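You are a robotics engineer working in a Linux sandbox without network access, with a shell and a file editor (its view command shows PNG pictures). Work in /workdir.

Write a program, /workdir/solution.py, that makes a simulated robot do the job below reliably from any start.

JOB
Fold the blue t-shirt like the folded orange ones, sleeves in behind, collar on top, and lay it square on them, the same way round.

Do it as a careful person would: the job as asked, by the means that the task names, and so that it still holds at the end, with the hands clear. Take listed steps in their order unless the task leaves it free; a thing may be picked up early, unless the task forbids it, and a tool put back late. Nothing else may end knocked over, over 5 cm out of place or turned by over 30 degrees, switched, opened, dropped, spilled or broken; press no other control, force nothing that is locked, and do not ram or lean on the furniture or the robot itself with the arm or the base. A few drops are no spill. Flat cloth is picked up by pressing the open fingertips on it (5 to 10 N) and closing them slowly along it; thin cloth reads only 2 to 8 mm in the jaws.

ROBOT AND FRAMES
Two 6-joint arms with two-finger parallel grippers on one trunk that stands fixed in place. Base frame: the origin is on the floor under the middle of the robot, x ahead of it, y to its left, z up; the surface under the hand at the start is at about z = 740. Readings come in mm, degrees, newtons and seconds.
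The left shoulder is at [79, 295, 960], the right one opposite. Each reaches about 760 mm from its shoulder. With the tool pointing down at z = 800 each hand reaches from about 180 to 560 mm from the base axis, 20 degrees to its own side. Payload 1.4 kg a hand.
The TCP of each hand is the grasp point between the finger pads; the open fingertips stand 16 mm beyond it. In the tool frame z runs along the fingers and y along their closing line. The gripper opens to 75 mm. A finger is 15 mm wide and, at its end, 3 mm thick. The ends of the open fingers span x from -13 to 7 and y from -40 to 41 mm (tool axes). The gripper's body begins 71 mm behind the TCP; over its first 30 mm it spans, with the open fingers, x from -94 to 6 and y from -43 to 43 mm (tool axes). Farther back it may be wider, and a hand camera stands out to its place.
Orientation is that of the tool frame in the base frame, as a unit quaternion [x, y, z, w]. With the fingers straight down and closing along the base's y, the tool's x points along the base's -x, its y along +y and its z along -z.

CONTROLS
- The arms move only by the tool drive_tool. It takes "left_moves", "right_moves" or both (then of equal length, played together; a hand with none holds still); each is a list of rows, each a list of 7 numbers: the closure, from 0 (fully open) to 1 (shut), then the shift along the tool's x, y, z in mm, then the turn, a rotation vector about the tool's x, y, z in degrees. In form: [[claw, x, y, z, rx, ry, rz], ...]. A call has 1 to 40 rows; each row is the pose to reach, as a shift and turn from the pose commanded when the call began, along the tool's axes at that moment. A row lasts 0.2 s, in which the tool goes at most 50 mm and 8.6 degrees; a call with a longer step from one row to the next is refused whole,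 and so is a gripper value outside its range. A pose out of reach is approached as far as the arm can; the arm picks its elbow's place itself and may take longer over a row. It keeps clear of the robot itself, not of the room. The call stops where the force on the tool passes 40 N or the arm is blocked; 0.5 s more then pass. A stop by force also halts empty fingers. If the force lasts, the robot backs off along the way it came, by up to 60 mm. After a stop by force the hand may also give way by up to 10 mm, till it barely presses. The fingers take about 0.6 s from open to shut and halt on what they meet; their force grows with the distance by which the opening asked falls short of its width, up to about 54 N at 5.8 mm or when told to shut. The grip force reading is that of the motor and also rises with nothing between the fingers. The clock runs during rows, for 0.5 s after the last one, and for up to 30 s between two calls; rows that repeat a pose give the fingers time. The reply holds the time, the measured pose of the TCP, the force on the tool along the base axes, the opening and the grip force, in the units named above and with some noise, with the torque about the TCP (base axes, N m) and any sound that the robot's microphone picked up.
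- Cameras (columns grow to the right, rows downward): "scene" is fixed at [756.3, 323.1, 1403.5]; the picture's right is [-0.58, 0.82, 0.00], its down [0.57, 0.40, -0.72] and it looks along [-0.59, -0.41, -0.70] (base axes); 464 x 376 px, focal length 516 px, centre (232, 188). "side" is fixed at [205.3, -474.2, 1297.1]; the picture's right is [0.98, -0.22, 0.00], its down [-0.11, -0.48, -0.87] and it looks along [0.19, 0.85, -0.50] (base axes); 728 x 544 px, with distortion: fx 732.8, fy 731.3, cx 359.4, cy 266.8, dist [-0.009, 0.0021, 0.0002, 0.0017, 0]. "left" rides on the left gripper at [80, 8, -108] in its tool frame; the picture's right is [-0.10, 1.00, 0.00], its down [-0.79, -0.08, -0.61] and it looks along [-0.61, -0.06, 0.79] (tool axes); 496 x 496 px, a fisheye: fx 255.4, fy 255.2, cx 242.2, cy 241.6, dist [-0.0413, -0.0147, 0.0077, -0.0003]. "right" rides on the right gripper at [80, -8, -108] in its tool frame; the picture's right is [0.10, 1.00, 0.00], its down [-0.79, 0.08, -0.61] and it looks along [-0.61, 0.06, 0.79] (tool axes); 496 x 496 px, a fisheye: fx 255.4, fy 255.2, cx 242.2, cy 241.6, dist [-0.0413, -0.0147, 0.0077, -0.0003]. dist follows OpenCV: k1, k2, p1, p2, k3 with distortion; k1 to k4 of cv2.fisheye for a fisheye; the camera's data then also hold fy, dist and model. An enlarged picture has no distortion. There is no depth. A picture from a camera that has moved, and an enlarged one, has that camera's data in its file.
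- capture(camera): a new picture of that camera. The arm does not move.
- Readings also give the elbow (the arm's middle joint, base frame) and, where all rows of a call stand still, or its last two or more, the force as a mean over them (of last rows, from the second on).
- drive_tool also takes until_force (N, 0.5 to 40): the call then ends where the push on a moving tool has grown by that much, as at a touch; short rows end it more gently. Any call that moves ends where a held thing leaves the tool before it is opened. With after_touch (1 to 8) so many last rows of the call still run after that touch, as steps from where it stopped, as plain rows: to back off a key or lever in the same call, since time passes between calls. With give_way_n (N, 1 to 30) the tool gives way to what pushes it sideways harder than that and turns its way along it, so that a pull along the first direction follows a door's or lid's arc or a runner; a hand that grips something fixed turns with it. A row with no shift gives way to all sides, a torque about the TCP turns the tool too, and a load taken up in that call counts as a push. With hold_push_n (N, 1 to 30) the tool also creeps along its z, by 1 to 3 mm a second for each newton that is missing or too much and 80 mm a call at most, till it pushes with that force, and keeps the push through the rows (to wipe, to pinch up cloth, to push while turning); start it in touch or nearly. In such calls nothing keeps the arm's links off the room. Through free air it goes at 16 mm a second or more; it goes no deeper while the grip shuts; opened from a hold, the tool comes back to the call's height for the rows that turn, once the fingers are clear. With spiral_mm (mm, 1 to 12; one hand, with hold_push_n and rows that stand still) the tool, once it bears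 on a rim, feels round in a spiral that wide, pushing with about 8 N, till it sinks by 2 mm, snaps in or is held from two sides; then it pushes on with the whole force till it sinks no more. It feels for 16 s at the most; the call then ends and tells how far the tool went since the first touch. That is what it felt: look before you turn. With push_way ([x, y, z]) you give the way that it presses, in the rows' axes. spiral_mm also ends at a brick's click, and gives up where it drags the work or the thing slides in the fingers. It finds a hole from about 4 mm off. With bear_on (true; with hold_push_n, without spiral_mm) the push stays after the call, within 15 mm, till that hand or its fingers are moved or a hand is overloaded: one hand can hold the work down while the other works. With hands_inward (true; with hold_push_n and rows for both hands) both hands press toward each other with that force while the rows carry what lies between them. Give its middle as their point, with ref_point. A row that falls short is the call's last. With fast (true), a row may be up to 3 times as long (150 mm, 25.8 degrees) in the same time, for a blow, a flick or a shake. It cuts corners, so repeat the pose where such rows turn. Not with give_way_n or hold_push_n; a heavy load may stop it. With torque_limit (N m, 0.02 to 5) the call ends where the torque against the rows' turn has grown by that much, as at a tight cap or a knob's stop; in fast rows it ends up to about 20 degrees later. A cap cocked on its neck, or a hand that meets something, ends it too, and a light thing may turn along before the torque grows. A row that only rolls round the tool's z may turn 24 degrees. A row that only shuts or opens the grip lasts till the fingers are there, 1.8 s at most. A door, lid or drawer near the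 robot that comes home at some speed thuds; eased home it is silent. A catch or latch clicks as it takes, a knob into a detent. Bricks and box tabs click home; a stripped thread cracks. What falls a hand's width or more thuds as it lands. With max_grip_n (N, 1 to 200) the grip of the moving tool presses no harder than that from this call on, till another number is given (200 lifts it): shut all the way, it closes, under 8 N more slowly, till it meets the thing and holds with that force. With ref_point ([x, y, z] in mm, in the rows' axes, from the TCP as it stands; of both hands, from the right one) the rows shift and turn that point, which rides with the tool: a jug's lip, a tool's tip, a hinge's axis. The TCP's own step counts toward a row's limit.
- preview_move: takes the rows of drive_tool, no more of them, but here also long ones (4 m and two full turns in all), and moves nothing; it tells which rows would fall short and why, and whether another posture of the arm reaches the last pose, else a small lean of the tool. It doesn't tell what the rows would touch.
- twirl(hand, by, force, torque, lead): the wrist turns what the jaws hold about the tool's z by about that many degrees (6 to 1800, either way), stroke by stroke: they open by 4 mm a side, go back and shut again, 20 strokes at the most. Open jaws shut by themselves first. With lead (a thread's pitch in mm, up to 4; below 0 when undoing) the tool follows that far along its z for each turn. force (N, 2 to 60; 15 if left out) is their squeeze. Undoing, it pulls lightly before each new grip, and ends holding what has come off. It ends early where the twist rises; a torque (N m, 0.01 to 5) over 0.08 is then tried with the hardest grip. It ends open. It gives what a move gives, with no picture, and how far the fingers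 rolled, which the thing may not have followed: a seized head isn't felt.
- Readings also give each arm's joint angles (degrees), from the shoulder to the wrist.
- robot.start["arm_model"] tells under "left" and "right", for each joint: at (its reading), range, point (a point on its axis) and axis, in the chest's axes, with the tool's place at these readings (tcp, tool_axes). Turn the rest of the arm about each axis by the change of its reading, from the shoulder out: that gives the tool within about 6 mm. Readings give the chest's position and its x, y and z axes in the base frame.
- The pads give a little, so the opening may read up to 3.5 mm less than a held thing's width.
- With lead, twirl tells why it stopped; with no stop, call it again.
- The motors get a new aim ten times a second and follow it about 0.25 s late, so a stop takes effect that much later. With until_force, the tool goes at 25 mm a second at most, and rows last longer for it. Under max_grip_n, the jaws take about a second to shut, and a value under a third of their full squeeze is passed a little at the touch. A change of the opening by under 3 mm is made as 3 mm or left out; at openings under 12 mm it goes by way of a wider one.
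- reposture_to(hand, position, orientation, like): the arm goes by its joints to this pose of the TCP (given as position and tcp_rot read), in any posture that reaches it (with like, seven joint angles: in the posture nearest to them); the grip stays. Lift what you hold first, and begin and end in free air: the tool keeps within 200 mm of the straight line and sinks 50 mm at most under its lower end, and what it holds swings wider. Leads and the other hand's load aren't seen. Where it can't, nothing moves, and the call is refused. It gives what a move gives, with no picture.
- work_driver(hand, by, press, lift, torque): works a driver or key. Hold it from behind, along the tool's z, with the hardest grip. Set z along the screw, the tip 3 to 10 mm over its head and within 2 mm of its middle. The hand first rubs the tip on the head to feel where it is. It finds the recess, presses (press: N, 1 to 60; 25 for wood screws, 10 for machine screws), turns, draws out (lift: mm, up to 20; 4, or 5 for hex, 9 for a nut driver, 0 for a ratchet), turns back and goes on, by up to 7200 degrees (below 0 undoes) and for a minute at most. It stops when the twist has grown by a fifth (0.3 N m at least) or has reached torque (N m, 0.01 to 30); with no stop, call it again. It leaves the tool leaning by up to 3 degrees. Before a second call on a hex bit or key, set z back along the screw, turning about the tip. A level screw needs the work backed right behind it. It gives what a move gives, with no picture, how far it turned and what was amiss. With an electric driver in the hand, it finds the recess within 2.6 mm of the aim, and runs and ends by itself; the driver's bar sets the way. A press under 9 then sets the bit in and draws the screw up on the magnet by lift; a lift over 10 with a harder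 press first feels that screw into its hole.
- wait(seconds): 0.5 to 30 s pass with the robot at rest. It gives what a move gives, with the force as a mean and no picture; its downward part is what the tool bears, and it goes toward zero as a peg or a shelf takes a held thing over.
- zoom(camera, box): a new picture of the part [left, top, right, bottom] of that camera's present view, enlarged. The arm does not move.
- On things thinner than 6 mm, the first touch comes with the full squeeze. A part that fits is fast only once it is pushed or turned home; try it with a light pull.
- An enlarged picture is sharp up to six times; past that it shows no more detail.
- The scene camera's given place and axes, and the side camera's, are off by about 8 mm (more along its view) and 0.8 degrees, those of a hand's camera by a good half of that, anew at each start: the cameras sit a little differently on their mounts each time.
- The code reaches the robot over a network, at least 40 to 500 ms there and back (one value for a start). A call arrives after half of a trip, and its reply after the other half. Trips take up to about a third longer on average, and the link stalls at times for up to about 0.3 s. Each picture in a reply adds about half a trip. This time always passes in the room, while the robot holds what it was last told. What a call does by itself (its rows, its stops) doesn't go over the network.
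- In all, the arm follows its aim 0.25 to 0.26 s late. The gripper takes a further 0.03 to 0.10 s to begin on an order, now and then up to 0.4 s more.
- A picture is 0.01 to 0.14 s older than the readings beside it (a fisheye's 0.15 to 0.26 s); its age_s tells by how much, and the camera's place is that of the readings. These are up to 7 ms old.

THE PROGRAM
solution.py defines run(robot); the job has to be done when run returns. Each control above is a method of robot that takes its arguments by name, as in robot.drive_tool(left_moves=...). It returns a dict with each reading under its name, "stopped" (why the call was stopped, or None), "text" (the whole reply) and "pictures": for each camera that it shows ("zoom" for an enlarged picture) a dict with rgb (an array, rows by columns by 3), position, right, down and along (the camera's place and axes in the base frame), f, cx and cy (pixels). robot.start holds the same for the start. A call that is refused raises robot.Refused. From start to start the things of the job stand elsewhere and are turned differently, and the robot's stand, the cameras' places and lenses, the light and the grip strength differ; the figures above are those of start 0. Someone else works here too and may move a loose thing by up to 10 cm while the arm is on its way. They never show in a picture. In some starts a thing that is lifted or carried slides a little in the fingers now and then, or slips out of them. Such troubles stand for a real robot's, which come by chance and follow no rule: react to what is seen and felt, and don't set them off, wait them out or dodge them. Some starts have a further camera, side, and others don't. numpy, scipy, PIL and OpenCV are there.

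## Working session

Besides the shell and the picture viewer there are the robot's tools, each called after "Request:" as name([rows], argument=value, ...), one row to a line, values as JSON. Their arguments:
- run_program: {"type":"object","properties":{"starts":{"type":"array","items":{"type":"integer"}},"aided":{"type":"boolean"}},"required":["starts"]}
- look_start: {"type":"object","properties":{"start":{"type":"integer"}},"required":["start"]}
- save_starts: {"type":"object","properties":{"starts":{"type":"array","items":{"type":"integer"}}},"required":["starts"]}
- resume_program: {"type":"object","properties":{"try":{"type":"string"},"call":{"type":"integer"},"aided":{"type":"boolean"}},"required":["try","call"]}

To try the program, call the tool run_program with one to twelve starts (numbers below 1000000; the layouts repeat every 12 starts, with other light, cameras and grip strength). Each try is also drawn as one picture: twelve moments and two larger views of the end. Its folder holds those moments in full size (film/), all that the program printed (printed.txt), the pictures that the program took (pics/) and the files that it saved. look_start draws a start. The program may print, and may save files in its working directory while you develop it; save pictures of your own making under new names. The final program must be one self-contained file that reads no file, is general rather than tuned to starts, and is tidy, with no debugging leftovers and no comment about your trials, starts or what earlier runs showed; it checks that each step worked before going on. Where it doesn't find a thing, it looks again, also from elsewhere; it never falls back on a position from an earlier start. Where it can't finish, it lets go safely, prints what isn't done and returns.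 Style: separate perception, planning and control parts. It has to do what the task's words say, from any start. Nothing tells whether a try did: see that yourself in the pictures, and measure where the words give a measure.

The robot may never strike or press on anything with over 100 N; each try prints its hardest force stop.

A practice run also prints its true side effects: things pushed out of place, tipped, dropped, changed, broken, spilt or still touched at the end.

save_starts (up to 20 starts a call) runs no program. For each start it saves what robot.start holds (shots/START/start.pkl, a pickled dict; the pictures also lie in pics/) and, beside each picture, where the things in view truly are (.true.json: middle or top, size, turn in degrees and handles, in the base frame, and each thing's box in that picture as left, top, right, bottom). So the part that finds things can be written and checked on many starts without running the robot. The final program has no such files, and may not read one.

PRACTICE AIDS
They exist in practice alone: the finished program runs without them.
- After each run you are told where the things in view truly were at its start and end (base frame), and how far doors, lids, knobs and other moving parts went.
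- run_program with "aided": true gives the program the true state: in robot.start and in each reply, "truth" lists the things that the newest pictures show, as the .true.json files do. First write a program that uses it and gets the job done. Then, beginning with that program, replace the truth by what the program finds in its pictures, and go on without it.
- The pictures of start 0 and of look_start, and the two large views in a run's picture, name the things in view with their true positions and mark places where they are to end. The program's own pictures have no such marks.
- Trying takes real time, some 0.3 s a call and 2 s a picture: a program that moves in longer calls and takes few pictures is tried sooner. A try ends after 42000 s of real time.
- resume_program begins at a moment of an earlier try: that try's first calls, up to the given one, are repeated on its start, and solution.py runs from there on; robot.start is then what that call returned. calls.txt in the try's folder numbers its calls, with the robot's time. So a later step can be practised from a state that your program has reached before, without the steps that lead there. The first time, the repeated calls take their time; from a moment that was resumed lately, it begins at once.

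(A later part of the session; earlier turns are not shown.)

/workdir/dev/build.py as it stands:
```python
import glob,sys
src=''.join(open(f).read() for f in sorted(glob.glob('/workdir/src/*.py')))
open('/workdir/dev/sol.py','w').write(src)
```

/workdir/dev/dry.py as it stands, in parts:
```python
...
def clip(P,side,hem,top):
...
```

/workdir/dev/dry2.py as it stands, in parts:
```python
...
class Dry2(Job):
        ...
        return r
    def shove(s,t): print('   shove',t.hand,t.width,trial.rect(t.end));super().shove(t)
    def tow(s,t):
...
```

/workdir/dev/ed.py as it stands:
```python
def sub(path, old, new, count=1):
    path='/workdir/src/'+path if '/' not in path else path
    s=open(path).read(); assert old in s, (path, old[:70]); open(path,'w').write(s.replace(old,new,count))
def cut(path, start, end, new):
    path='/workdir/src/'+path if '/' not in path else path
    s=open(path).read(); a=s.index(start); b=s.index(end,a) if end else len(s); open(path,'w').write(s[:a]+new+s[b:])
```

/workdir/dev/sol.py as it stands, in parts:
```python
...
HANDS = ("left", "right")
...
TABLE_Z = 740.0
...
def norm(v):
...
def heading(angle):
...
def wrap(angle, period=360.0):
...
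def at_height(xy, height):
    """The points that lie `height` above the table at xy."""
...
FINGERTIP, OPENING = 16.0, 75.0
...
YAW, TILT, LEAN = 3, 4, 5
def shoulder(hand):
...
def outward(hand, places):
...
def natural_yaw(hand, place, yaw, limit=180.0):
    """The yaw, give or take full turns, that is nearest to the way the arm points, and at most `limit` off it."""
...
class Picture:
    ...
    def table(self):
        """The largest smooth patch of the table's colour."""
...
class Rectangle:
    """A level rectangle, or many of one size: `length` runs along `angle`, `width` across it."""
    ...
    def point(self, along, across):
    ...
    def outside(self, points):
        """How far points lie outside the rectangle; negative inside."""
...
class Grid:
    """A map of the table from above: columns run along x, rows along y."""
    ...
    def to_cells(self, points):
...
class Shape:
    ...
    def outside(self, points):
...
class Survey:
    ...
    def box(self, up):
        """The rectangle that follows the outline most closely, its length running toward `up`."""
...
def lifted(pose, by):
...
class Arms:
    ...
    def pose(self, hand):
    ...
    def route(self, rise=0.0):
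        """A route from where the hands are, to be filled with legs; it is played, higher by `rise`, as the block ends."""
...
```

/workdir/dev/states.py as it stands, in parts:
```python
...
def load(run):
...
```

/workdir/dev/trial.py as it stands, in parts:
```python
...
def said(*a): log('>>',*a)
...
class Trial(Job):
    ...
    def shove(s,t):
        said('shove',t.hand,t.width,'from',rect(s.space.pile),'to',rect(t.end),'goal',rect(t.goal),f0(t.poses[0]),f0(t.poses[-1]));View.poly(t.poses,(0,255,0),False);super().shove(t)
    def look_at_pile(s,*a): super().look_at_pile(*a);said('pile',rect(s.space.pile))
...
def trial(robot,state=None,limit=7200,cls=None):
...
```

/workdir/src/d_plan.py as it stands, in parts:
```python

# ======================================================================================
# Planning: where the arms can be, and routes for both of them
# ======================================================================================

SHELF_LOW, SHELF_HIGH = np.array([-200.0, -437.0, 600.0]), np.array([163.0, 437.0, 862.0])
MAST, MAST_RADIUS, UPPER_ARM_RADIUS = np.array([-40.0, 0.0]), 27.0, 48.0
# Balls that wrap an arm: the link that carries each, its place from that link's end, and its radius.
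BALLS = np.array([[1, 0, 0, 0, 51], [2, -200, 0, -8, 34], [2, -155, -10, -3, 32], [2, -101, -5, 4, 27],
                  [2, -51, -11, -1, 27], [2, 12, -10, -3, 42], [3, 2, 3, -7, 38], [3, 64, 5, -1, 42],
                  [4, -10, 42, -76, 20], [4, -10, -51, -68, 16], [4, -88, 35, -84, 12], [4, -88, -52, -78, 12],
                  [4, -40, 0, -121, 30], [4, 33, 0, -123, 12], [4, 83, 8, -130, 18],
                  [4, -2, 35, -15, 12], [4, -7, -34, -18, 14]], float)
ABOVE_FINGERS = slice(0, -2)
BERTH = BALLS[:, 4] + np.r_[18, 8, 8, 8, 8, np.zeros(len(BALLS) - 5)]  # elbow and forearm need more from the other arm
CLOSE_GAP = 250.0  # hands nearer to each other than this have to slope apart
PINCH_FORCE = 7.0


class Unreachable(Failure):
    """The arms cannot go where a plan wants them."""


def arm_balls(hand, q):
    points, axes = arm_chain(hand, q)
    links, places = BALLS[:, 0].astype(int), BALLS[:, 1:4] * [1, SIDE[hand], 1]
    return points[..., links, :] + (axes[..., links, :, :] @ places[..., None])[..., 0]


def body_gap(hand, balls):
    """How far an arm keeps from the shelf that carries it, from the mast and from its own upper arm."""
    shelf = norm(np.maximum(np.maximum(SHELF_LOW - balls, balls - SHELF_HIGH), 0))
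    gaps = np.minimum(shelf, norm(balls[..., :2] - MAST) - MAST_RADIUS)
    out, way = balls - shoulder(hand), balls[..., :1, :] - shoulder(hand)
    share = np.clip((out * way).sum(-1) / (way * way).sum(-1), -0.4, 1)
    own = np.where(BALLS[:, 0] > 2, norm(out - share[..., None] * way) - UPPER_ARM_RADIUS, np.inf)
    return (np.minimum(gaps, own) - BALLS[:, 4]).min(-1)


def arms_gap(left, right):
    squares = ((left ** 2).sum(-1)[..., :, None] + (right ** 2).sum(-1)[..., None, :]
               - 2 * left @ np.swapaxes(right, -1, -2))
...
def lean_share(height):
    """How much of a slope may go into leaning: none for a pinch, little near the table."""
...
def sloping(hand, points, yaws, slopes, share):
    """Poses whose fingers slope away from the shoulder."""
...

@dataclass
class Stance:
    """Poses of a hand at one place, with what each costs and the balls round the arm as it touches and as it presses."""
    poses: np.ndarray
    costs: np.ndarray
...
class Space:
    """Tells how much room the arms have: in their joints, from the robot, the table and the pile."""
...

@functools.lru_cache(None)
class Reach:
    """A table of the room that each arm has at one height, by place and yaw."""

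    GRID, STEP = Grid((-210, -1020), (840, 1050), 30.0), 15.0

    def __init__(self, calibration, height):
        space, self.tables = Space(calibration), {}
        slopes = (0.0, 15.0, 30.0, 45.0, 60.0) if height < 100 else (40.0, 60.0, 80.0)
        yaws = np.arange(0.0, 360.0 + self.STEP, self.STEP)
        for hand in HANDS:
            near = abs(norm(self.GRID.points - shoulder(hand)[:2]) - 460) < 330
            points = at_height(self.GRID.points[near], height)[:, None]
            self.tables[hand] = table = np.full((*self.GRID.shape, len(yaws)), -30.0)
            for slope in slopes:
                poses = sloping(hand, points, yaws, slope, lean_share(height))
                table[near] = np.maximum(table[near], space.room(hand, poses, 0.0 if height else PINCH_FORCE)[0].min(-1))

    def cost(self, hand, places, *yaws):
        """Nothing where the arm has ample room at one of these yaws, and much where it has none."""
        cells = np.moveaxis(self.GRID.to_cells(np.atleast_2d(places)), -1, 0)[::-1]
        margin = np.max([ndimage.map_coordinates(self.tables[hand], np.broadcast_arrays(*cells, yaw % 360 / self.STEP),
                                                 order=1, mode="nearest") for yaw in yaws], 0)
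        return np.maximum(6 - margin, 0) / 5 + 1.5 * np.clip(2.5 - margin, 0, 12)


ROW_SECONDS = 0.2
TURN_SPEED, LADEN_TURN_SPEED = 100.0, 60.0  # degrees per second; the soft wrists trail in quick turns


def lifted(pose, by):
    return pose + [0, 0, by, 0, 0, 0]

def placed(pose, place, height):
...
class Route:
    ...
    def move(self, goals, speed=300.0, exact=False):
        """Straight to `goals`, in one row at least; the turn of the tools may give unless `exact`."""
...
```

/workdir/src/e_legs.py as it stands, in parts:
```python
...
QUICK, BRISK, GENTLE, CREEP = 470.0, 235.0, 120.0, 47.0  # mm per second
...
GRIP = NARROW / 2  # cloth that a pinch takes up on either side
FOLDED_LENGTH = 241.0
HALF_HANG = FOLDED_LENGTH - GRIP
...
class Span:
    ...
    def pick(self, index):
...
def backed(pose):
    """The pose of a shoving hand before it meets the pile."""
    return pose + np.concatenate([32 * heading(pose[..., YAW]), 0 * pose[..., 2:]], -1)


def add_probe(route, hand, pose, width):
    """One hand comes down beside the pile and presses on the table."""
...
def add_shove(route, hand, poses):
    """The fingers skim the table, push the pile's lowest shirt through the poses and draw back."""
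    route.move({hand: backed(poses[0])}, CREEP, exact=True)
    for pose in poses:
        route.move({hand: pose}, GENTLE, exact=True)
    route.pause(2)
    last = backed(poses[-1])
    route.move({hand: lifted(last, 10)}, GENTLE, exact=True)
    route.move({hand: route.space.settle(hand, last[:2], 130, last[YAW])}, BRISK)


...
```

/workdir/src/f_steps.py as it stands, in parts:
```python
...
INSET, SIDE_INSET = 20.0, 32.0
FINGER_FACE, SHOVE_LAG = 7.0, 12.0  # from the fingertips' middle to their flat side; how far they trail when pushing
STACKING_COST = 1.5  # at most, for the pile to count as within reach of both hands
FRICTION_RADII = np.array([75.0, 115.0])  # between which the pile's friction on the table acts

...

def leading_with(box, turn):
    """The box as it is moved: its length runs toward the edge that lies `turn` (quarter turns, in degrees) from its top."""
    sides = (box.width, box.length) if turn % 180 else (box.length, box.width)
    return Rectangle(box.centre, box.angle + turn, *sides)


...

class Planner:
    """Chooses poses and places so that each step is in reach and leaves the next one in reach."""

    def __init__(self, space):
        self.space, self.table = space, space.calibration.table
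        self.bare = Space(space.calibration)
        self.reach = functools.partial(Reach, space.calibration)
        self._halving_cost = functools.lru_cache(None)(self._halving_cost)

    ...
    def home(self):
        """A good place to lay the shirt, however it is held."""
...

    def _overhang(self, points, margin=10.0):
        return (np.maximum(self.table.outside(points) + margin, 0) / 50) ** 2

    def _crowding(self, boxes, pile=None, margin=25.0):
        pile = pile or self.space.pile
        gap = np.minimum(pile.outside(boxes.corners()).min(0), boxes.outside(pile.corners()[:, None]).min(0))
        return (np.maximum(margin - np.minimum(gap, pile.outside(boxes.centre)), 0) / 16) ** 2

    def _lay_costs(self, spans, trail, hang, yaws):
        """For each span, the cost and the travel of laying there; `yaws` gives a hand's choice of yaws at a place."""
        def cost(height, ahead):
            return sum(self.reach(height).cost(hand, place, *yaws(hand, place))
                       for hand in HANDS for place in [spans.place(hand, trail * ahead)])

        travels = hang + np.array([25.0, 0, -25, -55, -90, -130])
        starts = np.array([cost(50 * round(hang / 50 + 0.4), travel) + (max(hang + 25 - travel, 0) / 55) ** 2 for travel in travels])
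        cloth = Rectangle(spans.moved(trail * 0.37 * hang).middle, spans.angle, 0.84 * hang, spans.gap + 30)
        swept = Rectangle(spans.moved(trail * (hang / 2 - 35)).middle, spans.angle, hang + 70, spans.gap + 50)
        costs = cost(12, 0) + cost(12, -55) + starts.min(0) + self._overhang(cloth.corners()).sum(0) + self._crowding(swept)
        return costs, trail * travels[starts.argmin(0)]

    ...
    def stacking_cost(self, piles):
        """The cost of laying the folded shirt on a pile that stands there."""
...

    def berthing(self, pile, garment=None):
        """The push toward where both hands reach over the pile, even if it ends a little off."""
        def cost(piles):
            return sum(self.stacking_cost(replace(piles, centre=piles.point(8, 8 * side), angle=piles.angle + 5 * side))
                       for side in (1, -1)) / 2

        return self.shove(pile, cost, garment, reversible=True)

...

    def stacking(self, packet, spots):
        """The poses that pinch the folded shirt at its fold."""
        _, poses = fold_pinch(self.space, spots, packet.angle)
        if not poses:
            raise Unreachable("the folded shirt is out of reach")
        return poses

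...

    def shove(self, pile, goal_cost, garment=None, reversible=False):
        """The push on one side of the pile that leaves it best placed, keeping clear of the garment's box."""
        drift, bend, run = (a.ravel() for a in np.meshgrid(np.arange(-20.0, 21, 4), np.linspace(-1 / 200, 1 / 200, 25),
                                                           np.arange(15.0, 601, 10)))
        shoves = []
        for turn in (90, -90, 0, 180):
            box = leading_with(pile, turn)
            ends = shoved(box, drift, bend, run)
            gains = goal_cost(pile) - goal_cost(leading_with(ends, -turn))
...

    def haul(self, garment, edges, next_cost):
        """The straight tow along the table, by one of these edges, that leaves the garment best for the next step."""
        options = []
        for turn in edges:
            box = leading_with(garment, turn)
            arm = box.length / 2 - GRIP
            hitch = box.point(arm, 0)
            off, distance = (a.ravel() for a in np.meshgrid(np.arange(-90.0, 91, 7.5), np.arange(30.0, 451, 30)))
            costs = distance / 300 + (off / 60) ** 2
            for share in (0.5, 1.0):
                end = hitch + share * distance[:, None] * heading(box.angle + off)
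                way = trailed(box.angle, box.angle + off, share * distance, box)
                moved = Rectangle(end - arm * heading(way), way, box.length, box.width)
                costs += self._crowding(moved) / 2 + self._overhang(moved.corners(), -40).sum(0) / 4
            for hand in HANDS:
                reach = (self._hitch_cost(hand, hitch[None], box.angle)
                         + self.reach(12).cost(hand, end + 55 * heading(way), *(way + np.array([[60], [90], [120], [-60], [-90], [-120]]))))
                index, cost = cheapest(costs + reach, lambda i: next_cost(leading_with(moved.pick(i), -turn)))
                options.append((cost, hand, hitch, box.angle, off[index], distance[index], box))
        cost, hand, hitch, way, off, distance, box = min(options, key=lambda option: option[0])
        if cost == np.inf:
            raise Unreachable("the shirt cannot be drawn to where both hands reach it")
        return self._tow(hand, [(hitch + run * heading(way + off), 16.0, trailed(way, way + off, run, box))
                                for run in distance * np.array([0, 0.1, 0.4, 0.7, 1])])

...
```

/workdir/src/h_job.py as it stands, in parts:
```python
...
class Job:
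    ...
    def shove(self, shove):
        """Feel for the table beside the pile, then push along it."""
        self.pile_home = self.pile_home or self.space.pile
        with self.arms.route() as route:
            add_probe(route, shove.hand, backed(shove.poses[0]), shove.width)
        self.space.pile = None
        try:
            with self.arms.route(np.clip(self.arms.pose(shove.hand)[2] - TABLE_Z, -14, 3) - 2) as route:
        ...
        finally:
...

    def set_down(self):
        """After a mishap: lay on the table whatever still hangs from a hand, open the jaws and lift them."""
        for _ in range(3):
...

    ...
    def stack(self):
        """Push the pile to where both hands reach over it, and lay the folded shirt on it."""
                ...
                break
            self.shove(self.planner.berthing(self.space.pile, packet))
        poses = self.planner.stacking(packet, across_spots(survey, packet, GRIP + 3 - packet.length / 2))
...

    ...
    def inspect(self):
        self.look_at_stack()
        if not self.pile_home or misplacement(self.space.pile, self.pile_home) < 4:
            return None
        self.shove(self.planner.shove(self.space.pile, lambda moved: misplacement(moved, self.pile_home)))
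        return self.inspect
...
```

```bash
cd /workdir/dev; mkdir -p old/src_ctx11; cp ../src/*.py old/src_ctx11/; python3 - <<'E'
from ed import *
import re
cut('d_plan.py','@functools.lru_cache(None)\nclass Reach:','ROW_SECONDS =','''class Reach:
    """A table of the room that an arm has, by place and direction, in the best of some poses."""

    GRID, STEP = Grid((-210, -1020), (840, 1050), 30.0), 15.0

    def __init__(self, space, hand, poses_for, push=0.0):
        ways = np.arange(0.0, 360.0 + self.STEP, self.STEP)
        near = abs(norm(self.GRID.points - shoulder(hand)[:2]) - 480) < 350
        self.table = np.full((*self.GRID.shape, len(ways)), -30.0)
        for poses in poses_for(self.GRID.points[near][:, None], ways):
            self.table[near] = np.maximum(self.table[near], space.room(hand, poses, push)[0].min(-1))

    def cost(self, places, *ways):
        """Nothing where the arm has ample room in one of these directions, and much where it has none."""
        cells = np.moveaxis(self.GRID.to_cells(np.atleast_2d(places)), -1, 0)[::-1]
        margin = np.max([ndimage.map_coordinates(self.table, np.broadcast_arrays(*cells, way % 360 / self.STEP),
                                                 order=1, mode="nearest") for way in ways], 0)
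        return np.maximum(6 - margin, 0) / 5 + 1.5 * np.clip(2.5 - margin, 0, 12)


@functools.lru_cache(None)
def holding_reach(calibration, hand, height):
    """The reach, by yaw, of a hand that holds cloth at this height or pinches it on the table."""
    def poses_for(places, yaws):
        for slope in (0.0, 15.0, 30.0, 45.0, 60.0) if height < 100 else (40.0, 60.0, 80.0):
            yield sloping(hand, at_height(places, height), yaws, slope, lean_share(height))

    return Reach(Space(calibration), hand, poses_for, 0.0 if height else PINCH_FORCE)


''')
s=open('../src/f_steps.py').read()
s=re.sub(r'self\.reach\((\w+)\)\.cost\(hand, ',r'self.reach(hand, \1).cost(',s)
open('../src/f_steps.py','w').write(s)
sub('f_steps.py','''        self.bare = Space(space.calibration)
        self.reach = functools.partial(Reach, space.calibration)''','''        self.reach = functools.partial(holding_reach, space.calibration)''')
cut('f_steps.py','FINGER_FACE, SHOVE_LAG','STACKING_COST =','')
cut('f_steps.py','FRICTION_RADII =','\n\n@dataclass\nclass Hold','')
cut('f_steps.py','def leading_with(','@dataclass\nclass Lay','')
cut('f_steps.py','@dataclass\nclass Shove','class Planner','')
cut('f_steps.py','    def _overhang(','    def _lay_costs','')
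cut('f_steps.py','    def shove(self, pile','    def haul(','')
cut('f_steps.py','    def berthing(','    def stacking(self','''    def berthing(self, pile, home, garment=None):
        """The pushes to where both hands reach over the pile, even if it ends a little off, and it can be pushed home."""
        def cost(piles):
            return sum(self.stacking_cost(replace(piles, centre=piles.point(8, 8 * side), angle=piles.angle + 5 * side))
                       for side in (1, -1))

        mover = PileMover(self.space.calibration)
        return mover.plan(pile, lambda piles: 2 * cost(piles), garment, extra=lambda end: mover.homing(end, home, 1)[0])[1]

    @functools.cached_property
    def berth(self):
        """Where the pile will stand once both hands reach over it."""
        pile = self.space.pile
        shoves = self.berthing(pile, pile) if self.stacking_cost(pile) > STACKING_COST else []
        return shoves[-1].goal if shoves else pile

''')
s=open('../src/f_steps.py').read()
s=s.replace('self._overhang(','overhang(self.table, ').replace('self._crowding(swept)','crowding(swept, self.space.pile)').replace('self._crowding(moved)','crowding(moved, self.space.pile)').replace('self._crowding(','crowding(')
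open('../src/f_steps.py','w').write(s)
open('../src/f_pile.py','w').write('''

# ======================================================================================
# Planning: pushing the pile to where both hands reach over it, and back
# ======================================================================================

FINGER_FACE, SHOVE_LAG = 7.0, 12.0  # from the fingertips' middle to their flat side; how far they trail when pushing
FRICTION_RADII = np.array([75.0, 115.0])  # between which the pile's friction on the table acts
TIP_STROKE = 110.0  # how far a single tip may push before the next look


def cheapest(costs, extra, limit=200):
    """The index at which the costs, with an `extra` cost that is dear to reckon, are least, and that total."""
    best = (int(np.argmin(costs)), np.inf)
    for index in np.argsort(costs)[:limit]:
        if costs[index] >= best[1]:
            break
        best = min(best, (index, costs[index] + extra(index)), key=lambda found: found[1])
    return best


def overhang(table, points, margin=10.0):
    return (np.maximum(table.outside(points) + margin, 0) / 50) ** 2


def crowding(boxes, other, margin=25.0):
    corners = other.corners().reshape(4, *[1] * np.ndim(boxes.angle), 2)
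    gap = np.minimum(other.outside(boxes.corners()).min(0), boxes.outside(corners).min(0))
    return (np.maximum(margin - np.minimum(gap, other.outside(boxes.centre)), 0) / 16) ** 2


def misplacement(boxes, home):
    """One where the boxes are as far from home as they may be left."""
    return np.hypot(norm(boxes.centre - home.centre) / 28, wrap(boxes.angle - home.angle) / 17)


def leading_with(box, turn):
    """The box as it is moved: its length runs toward the edge that lies `turn` (quarter turns, in degrees) from its top."""
    sides = (box.width, box.length) if turn % 180 else (box.length, box.width)
    return Rectangle(box.centre, box.angle + turn, *sides)


def shoved(box, drift, bend, run):
    """Where a box gets to on an arc that sets off `drift` beside its length and curves by `bend` radians a mm."""
    turn = np.degrees(bend * run)
    chord = run * np.sinc(turn / 360)
    return replace(box, centre=box.centre + chord[..., None] * heading(box.angle + drift + turn / 2), angle=box.angle + turn)


def push_offsets(box, drift, bend):
    """Between which places, left of its rear side's middle, a push has to act for the box to follow that arc."""
    return -np.multiply.outer(FRICTION_RADII ** 2, bend) - box.length / 2 * np.sin(np.radians(drift))


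@dataclass(frozen=True)
class Pusher:
    """A way to push: with both fingers, which steer, or with a single leaning tip, which reaches farther."""
    hand: str
    width: float
    tilt: float
    lean: float
    cost: float

    def poses(self, places, ways):
        yaws = natural_yaw(self.hand, places, ways + 180)
        off = outward(self.hand, places) - yaws
        if self.lean:
            yaws = yaws + np.sign(off) * np.clip(abs(off) - 105, 0, 35)
        return np.stack(np.broadcast_arrays(*np.moveaxis(at_height(places, 0.0), -1, 0), yaws, self.tilt,
                                            self.lean * np.sign(off)), -1)

    @functools.lru_cache(None)
    def reach(self, calibration):
        return Reach(Space(calibration), self.hand, lambda places, ways: [self.poses(places, ways)])


PUSHERS = [Pusher(hand, *kind) for hand in HANDS for kind in
           ((OPENING, -14, 0, 0.0), (OPENING, -8, 0, 0.4), (0, -12, 10, 1.0), (0, -12, 22, 1.5), (0, -12, 33, 3.0))]


@dataclass
class Shove:
    """A push on the side of the pile that `turn` leads away from, `offset` left of its middle."""
    pile: Rectangle
    turn: float
    pusher: Pusher
    offset: float
    drift: float
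    bend: float
    run: float

    def _after(self, run):
        return shoved(leading_with(self.pile, self.turn), self.drift, self.bend, run)

    @property
    def stroke(self):
        return self.run / np.ceil(self.run / TIP_STROKE) if self.pusher.lean else self.run

    @property
    def goal(self):
        return leading_with(self._after(self.run), -self.turn)

    @property
    def end(self):
        return leading_with(self._after(self.stroke), -self.turn)

    @property
    def poses(self):
        boxes = self._after(np.linspace(0, self.stroke + SHOVE_LAG, int(self.stroke / 40) + 2))
        return self.pusher.poses(boxes.point(-boxes.length / 2 - FINGER_FACE, self.offset), boxes.angle)


class PileMover:
    """Finds a short series of pushes that leaves the pile well placed."""

    DRIFT, BEND, RUN = np.meshgrid(np.arange(-18.0, 19, 6), np.linspace(-1 / 180, 1 / 180, 15), np.arange(0.0, 620, 15))

    def __init__(self, calibration):
        self.calibration = calibration

    def _efforts(self, pile, turn, garment):
        """Where each arc takes the pile and what it costs, and a function that gives the shove along one of them."""
        boxes = shoved(leading_with(pile, turn), self.DRIFT, self.BEND, self.RUN)
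        acts = push_offsets(boxes, self.DRIFT[..., :1], self.BEND[..., :1])
        ways = [(pusher, acts.mean(0) + shift) for pusher in PUSHERS for shift in ((0,) if pusher.lean else (-22, 0, 22))]
        costs = np.full((len(ways), *self.RUN.shape), np.inf)
        for cost, (pusher, offset) in zip(costs, ways):
            reach, first = pusher.reach(self.calibration), boxes.pick(np.s_[:, :, :1])
            landing = first.point(-boxes.length / 2 - FINGER_FACE - RUN_UP, offset[..., None])
            start = reach.cost(landing, first.angle) + (100 * (garment.outside(landing) < 45) if garment else 0)
            start += 100 * (abs(offset) > boxes.width / 2 - 25 - pusher.width / 2)
            if start.min() < 1.5:
                room = np.maximum(reach.cost(boxes.point(-boxes.length / 2, offset[..., None]), boxes.angle), start)
                room = np.maximum.accumulate(room, -1)
                steering = 0.3 * self.RUN / TIP_STROKE if pusher.lean else (((acts - offset) / 30) ** 4).max(0)
                cost[:] = np.where(room < 1.5, room + pusher.cost + steering, np.inf)
        trouble = 20 * overhang(self.calibration.table, boxes.corners(), 0).sum(0) + (crowding(boxes, garment) if garment else 0)
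        efforts = (costs.min(0) + np.maximum.accumulate(trouble, -1) - trouble[..., :1] + np.where(self.RUN, 0.7, np.inf)
                   + self.RUN / 300 + (self.DRIFT / 20) ** 2 + (self.BEND * 200) ** 2)

        def shove(index):
            arc = np.unravel_index(index, self.RUN.shape)
            pusher, offset = ways[costs[(slice(None), *arc)].argmin()]
            return Shove(pile, turn, pusher, offset[arc[:2]][0], self.DRIFT[arc], self.BEND[arc], self.RUN[arc])

        ends = leading_with(boxes, -turn)
        return replace(ends, centre=ends.centre.reshape(-1, 2), angle=ends.angle.ravel()), efforts.ravel(), shove

    def plan(self, pile, goal_cost, garment=None, depth=2, extra=lambda end: 0.0):
        """The least cost of pushes and of where they leave the pile, with an `extra` cost of that place; and the pushes."""
        series = [(goal_cost(pile).item(), 0.0, pile, [])]
        front = series[:]
        for _ in range(depth):
            front = sorted((longer for old in front for longer in self._extended(*old[1:], goal_cost, garment, 200 // len(front))),
                           key=lambda found: found[0])
            series, front = series + front, front[:1] + front[1::len(front) // 24 + 1]
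        index, cost = cheapest(np.array([found[0] for found in series]), lambda i: extra(series[i][2]), 150)
        return cost, series[index][3]

    def _extended(self, spent, pile, shoves, goal_cost, garment, count):
        """The best ways to go on with one more push on each side, no two of which end alike."""
        for turn in (90, -90, 0, 180):
            ends, efforts, shove = self._efforts(pile, turn, garment)
            arcs = np.nonzero(efforts < 12)[0]
            totals = spent + efforts[arcs] + goal_cost(ends.pick(arcs))
            order = np.argsort(totals)
            cells = np.round(np.c_[ends.centre[arcs] / 25, ends.angle[arcs] / 8])[order]
            for k in order[np.sort(np.unique(cells, axis=0, return_index=True)[1])[:count]]:
                yield totals[k], spent + efforts[arcs[k]], ends.pick(arcs[k]), shoves + [shove(arcs[k])]

    def homing(self, pile, home, depth=2):
        return self.plan(pile, lambda piles: 2.5 * misplacement(piles, home) ** 2, depth=depth)
''')
sub('e_legs.py','32 * heading(pose[..., YAW])','RUN_UP * heading(pose[..., YAW])')
sub('e_legs.py','FOLDED_LENGTH = 241.0','RUN_UP = 32.0  # how far from the pile a pushing hand comes down\nFOLDED_LENGTH = 241.0')
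sub('e_legs.py','route.move({hand: pose}, GENTLE, exact=True)','route.move({hand: pose}, 70.0, exact=True)')
cut('h_job.py','        self.pile_home = self.pile_home or self.space.pile','    def set_down','''        hand = shove.pusher.hand
        with self.arms.route() as route:
            add_probe(route, hand, backed(shove.poses[0]), shove.pusher.width)
        self.space.pile = None
        try:
            with self.arms.route(np.clip(self.arms.pose(hand)[2] - TABLE_Z, -14, 3) - 1) as route:
                add_shove(route, hand, shove.poses)
        finally:
            self.space.pile = shove.end

''')
sub('h_job.py','''            self.shove(self.planner.berthing(self.space.pile, packet))''','''            self.pile_home = self.pile_home or self.space.pile
            shoves = self.planner.berthing(self.space.pile, self.pile_home, packet)
            if not shoves:
                break
            self.shove(shoves[0])''')
sub('h_job.py','''        if not self.pile_home or misplacement(self.space.pile, self.pile_home) < 4:
            return None
        self.shove(self.planner.shove(self.space.pile, lambda moved: misplacement(moved, self.pile_home)))''','''        shoves = self.pile_home and PileMover(self.calibration).homing(self.space.pile, self.pile_home)[1]
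        if not shoves:
            return None
        self.shove(shoves[0])''')
sub('/workdir/dev/trial.py',"said('shove',t.hand,t.width,","said('shove',t.pusher,")
sub('/workdir/dev/dry2.py',"t.hand,t.width,trial","t.pusher,trial")
E
cat > shv.py <<'E'
import sys;sys.path.insert(0,'/workdir/dev')
from kit import *
import glob
for st in map(int,sys.argv[1:]):
    try: d=pickle.load(open(sorted(glob.glob(f'/workdir/runs/018_start{st}/state_*'))[0],'rb'))
    except Exception:
        d=pickle.load(open(sorted(glob.glob(f'/workdir/runs/018_start32/state_*'))[0],'rb'));d['pile']=Rectangle(np.array([141.,-578]),-68,232,203)
    S=Space(d['calibration']);S.pile=pile=home=d['pile'];P=Planner(S);t=time.time()
    c=lambda p:round(float(P.stacking_cost(p)[0]),1)
    print('layout',st%12,'pile',pile.centre,round(pile.angle),'cost',c(pile))
    if c(pile)<STACKING_COST: continue
    def show(tag,s): p=s.goal;print('   ',tag,s.pusher.hand,s.pusher.tilt,s.pusher.lean,'side',s.turn,'run',s.run,'drift',s.drift,'->',p.centre,round(p.angle),c(p),round(misplacement(p,home),1),round(time.time()-t));return p
    for s in P.berthing(pile,home): pile=show('go',s)
    for s in PileMover(S.calibration).homing(pile,home)[1]: show('back',s)
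E
cd ..; python3 dev/build.py; (python3 dev/shv.py 24 25 26 27 30 31 > /tmp/a.txt 2>&1 & python3 dev/shv.py 33 34 35 29 32 28; wait; cat /tmp/a.txt)
```

```text
layout 9 pile [ 488.6 -359.9] -26 cost 10.3
    go right -14 0 side 90 run 225.0 drift 12.0 -> [ 462.5 -141.2] 15 0.0 8.2 23
    back right -8 0 side -90 run 225.0 drift 6.0 -> [ 485.5 -362.4] -15 9.4 0.6 24
layout 10 pile [ 441.2 -337.3] 25 cost 0.0
layout 11 pile [ 549.8 -276.8] -21 cost 9.3
    go right -12 10 side 90 run 180.0 drift 18.0 -> [ 507.5 -104.3] 12 0.0 6.6 19
    back right -12 22 side -90 run 180.0 drift 12.0 -> [ 544.2 -279.1] -12 8.5 0.5 20
layout 5 pile [598.5  73.2] 32 cost 6.8
    go left -12 22 side -90 run 105.0 drift -18.0 -> [606.5 -31. ] 13 0.0 3.9 17
    back right -12 33 side 90 run 105.0 drift -12.0 -> [596.2  73.4] 22 6.3 0.6 18
layout 8 pile [ 104.1 -692.5] -31 cost 16.0
    go right -12 10 side 0 run 435.0 drift 18.0 -> [ 352.6 -430.3] 88 5.0 14.7 23
    back right -8 0 side 180 run 405.0 drift 12.0 -> [ 107.  -672.7] -23 14.5 0.9 24
layout 4 pile [ 141. -578.] -68 cost 15.1
    go right -14 0 side 90 run 420.0 drift 0.0 -> [ 396.4 -266.6] -11 0.0 14.8 21
    back right -14 0 side -90 run 420.0 drift 0.0 -> [ 141. -578.] -68 15.1 0.0 22
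layout 0 pile [ 535.5 -314. ] -2 cost 8.2
    go right -12 22 side 90 run 120.0 drift 6.0 -> [ 509.4 -197.3] 15 0.0 4.4 22
    back right -14 0 side -90 run 120.0 drift 6.0 -> [ 541.1 -312.9] 4 7.9 0.4 23
layout 1 pile [ 431.7 -376.7] 9 cost 6.1
    go right -14 0 side 90 run 75.0 drift 0.0 -> [ 422.  -302.3] 6 0.0 2.7 23
    back right -14 0 side -90 run 75.0 drift 0.0 -> [ 431.7 -376.7] 9 6.1 0.0 24
layout 2 pile [ 489.1 -411.1] -17 cost 11.1
    go right -8 0 side 90 run 180.0 drift 6.0 -> [ 484.2 -232.5] 8 0.0 6.5 23
    back right -14 0 side -90 run 180.0 drift 6.0 -> [ 489.1 -411.1] -17 11.1 0.0 24
layout 3 pile [ 411.8 -335.4] -5 cost 5.8
    go right -14 0 side 90 run 60.0 drift 0.0 -> [ 416.  -275.5] -3 0.0 2.1 21
    back right -14 0 side -90 run 60.0 drift 0.0 -> [ 411.8 -335.4] -5 5.8 0.0 23
layout 6 pile [ 530.  -458.8] -15 cost 13.4
    go right -12 22 side 90 run 240.0 drift 12.0 -> [ 496.5 -222.6] 7 0.0 8.6 23
    back right -14 0 side -90 run 240.0 drift 12.0 -> [ 530.  -458.8] -15 13.4 0.0 24
layout 7 pile [ 418.4 -412.1] -11 cost 8.9
    go right -14 0 side 90 run 135.0 drift 0.0 -> [ 430.5 -277.9] 1 0.0 4.9 22
    back right -14 0 side -90 run 135.0 drift 0.0 -> [ 418.4 -412.1] -11 8.9 0.0 24
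```

```bash
cd /workdir; (python3 dev/dry2.py 34 > /tmp/a.txt 2>&1 & python3 dev/dry2.py 35; wait; cat /tmp/a.txt) 2>&1 | cut -c1-250; cat solution.py
```

```text
Traceback (most recent call last):
  File "/workdir/dev/sol.py", line 1780, in route
    self.play([replace(row, poses=lifted(row.poses, rise)) for row in route.rows()])
                                                                      ~~~~~~~~~~^^
  File "/workdir/dev/trial.py", line 110, in rows
    try: return _rows(s)
                ~~~~~^^^
  File "/workdir/dev/sol.py", line 958, in rows
    raise Unreachable("the arms have no room for this move")
sol.Unreachable: the arms have no room for this move
strip c[406, 122] a-83.5 L470 W204
   packet [340. 260.] 10.0 238.5 0.9 [ 80. 100.]
      pinch [475. 134.  -4.   0.] [335. 119.  16.  30.]
   shove Pusher(hand='right', width=0, tilt=-12, lean=10, cost=1.0) c[533, -174] a3.3 L232 W201
NO ROOM point 9/14 R3 -0.9 [[280, 359, 1108, 15, 29, 0], [611, -294, 750, -84, -12, 10]] from [[280, 359, 1108, 15, 29, 0], [565, -431, 740, -111, -12, 10]] to [[280, 359, 1108, 15, 29, 0], [611, -294, 870, -84, 1, 15]]
stack: the arms have no room for this move
   SET DOWN
  time 62 sim 26
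strip c[407, 65] a92.8 L470 W204
      pinch [ 417. -142.   -7.   40.]
   tow left [ 417.1 -142.3] 273 -> [ 328.6 -158.4] 257
   packet [500. -40.] 30.0 238.5 1.0 [-110.   70.]
      pinch [306.  55. -33.  25.] [442.  23. 147.  15.]
      pinch [465.  25. -60.  40.] [ 539. -102.  120.    0.]
  time 40 sim 48
import sys
sys.path.insert(0,'/workdir/dev')
def run(robot):
    import trial,exp_m3
    trial.trial(robot,state='024_start35/state_153_stack',limit=1,cls=exp_m3.M3)
```

```bash
cd /workdir/dev; python3 - <<'E'
from ed import *
sub('e_legs.py','''    last = backed(poses[-1])
    route.move({hand: lifted(last, 10)}, GENTLE, exact=True)''','''    last = backed(poses[-1]) + [0, 0, 0, 0, 6, 0]
    route.move({hand: lifted(last, 10)}, GENTLE)''')
E
cd ..; python3 dev/build.py; python3 dev/dry2.py 35 2>&1 | cut -c1-250
```

```text
strip c[406, 122] a-83.5 L470 W204
   packet [340. 260.] 10.0 238.5 0.9 [ 80. 100.]
      pinch [475. 134.  -4.   0.] [335. 119.  16.  30.]
   shove Pusher(hand='right', width=0, tilt=-12, lean=10, cost=1.0) c[533, -174] a3.3 L232 W201
      pinch [330. 333. -80.   0.] [356. 186. 100.  35.]
   shove Pusher(hand='right', width=0, tilt=-12, lean=22, cost=1.5) c[548, -278] a-11.0 L232 W201
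  time 60 sim 63
```

Request:
resume_program(try="024_start35", call=153, aided=true)

```text
start 35: the program ran to its end; ended at 301 s after 44 calls; force stops 0; side effects: none; picture: runs/026_start35/film.png
truly, at the start (base frame, mm): blue t-shirt middle [500.0, 82.0, 766.0], its own corners (two of the hem, then the upper outer ends) [[446.0, 57.0, 746.0], [470.0, 105.0, 742.0], [511.0, 49.0, 741.0], [493.0, 228.0, 747.0]], the middle of its top edge [539.0, 122.0, 742.0], 20% lying open; folded orange t-shirt middle [569.0, -292.0, 771.0], turned -111.0 degrees
truly, at the end (base frame, mm): blue t-shirt middle [551.0, -280.0, 796.0], its own corners (two of the hem, then the upper outer ends) [[660.0, -249.0, 789.0], [629.0, -421.0, 792.0], [632.0, -341.0, 788.0], [599.0, -291.0, 786.0]], the middle of its top edge [646.0, -258.0, 793.0], 27% lying open; folded orange t-shirt middle [566.0, -295.0, 771.0], turned -102.0 degrees; folded orange t-shirt middle [564.0, -295.0, 750.0], turned -105.0 degrees
3 steps ['>> DONE\n']
```

```bash
cd /workdir; grep -h '^>>' runs/026_start35/log.txt | cut -c1-420; python3 dev/mont.py /tmp/m.png 2 640 runs/026_start35/top_*inspect*.png runs/026_start35/snap_*
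```

```text
>> STEP stack call 153 t 229.3
>> LOOK 11_stack_blue area 49725 print 8775 cut False centre [403, 273] {'top_z': 775.0, 'lies_open': 0.31}
>> box c[398, 273] a-18.2 L231 W211 ragged 15 -14
>> frame c[402, 272] a-18.2 L239 W211
>> LOOK 12_stack_orange area 42518 print 7187 cut False centre [551, -278] {'top_z': 775.0, 'lies_open': 0.31}
>> truth [('blue t-s', [406, 279, 753], None, None), ('folded o', [572, -286, 771], -111.0, 0), ('folded o', [571, -280, 750], -114.0, 0)]
>> pile c[549, -279] a-20.0 L231 W201
>> shove Pusher(hand='right', width=0, tilt=-12, lean=10, cost=1.0) from c[549, -279] a-20.0 L231 W201 to c[531, -176] a3.9 L231 W201 goal c[531, -176] a3.9 L231 W201 [577, -403, 740, -110, -12, 10] [607, -264, 740, -83, -12, 10]
>> LOOK 13_stack_orange area 43431 print 7350 cut False centre [535, -172] {'top_z': 775.0, 'lies_open': 0.31}
>> truth [('blue t-s', [406, 279, 753], None, None), ('folded o', [557, -177, 771], -86.0, 0), ('folded o', [556, -170, 750], -89.0, 0)]
>> pile c[534, -173] a4.9 L232 W204
>> pinch ('l', [339, 365, -98, 0], 'err', [-3, 4, 4], 6.6) ('r', [297, 237, 72, 45], 'err', [-5, 4, 4], 4.6)
>> SNAP pinch HH 141 SS 15 [[517.0, 308.0, 748.0], [465.0, 177.0, 745.0], [463.0, 241.0, 746.0], [462.0, 232.0, 758.0]] [525.0, 243.0, 742.0]
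>> pile lay [439, -177] 4 132 214
>> SNAP stack HH 175 SS 59 [[632.0, -111.0, 789.0], [651.0, -285.0, 792.0], [631.0, -207.0, 788.0], [586.0, -169.0, 786.0]] [620.0, -124.0, 793.0]
>> STEP inspect call 183 t 284.1
>> LOOK 14_inspect_blue area 46543 print 3881 cut False centre [532, -164] {'top_z': 840.0, 'lies_open': 0.27}
>> truth [('blue t-s', [538, -166, 796], None, None), ('folded o', [557, -177, 771], -86.0, 0), ('folded o', [556, -170, 750], -89.0, 0)]
>> box c[526, -165] a-2.4 L228 W201 ragged 27 -23
>> frame c[539, -165] a-2.4 L255 W201
>> shove Pusher(hand='right', width=0, tilt=-12, lean=22, cost=1.5) from c[534, -173] a4.9 L232 W204 to c[551, -277] a-9.4 L232 W204 goal c[551, -277] a-9.4 L232 W204 [526, -65, 740, 95, -12, -22] [574, -182, 740, 79, -12, -22]
>> SNAP stack HH 175 SS 60 [[660.0, -249.0, 789.0], [629.0, -421.0, 792.0], [632.0, -341.0, 788.0], [599.0, -291.0, 786.0]] [646.0, -258.0, 793.0]
>> STEP inspect call 193 t 298.3
>> LOOK 15_inspect_blue area 47687 print 3943 cut False centre [548, -274] {'top_z': 840.0, 'lies_open': 0.27}
>> truth [('blue t-s', [554, -274, 796], None, None), ('folded o', [569, -289, 771], -102.0, 0), ('folded o', [567, -289, 750], -105.0, 0)]
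>> box c[541, -273] a-19.3 L231 W203 ragged 26 -20
>> frame c[553, -278] a-19.3 L257 W203
>> DONE
>> END [{'name': 'blue t-shirt', 'centre': [551.0, -280.0, 796.0], 'corners': [[620.0, -429.0, 792.0], [666.0, -192.0, 773.0], [475.0, -158.0, 784.0], [424.0, -343.0, 796.0]], 'top_z': 840.0, 'own_corners': [[660.0, -249.0, 789.0], [629.0, -421.0, 792.0], [632.0, -341.0, 788.0], [599.0, -291.0, 786.0]], 'lies_open': 0.27, 'neck': [646.0, -258.0, 793.0]}, {'name': 'folded orange t-shirt', 'centre': [566.0, -295.0, 771
```

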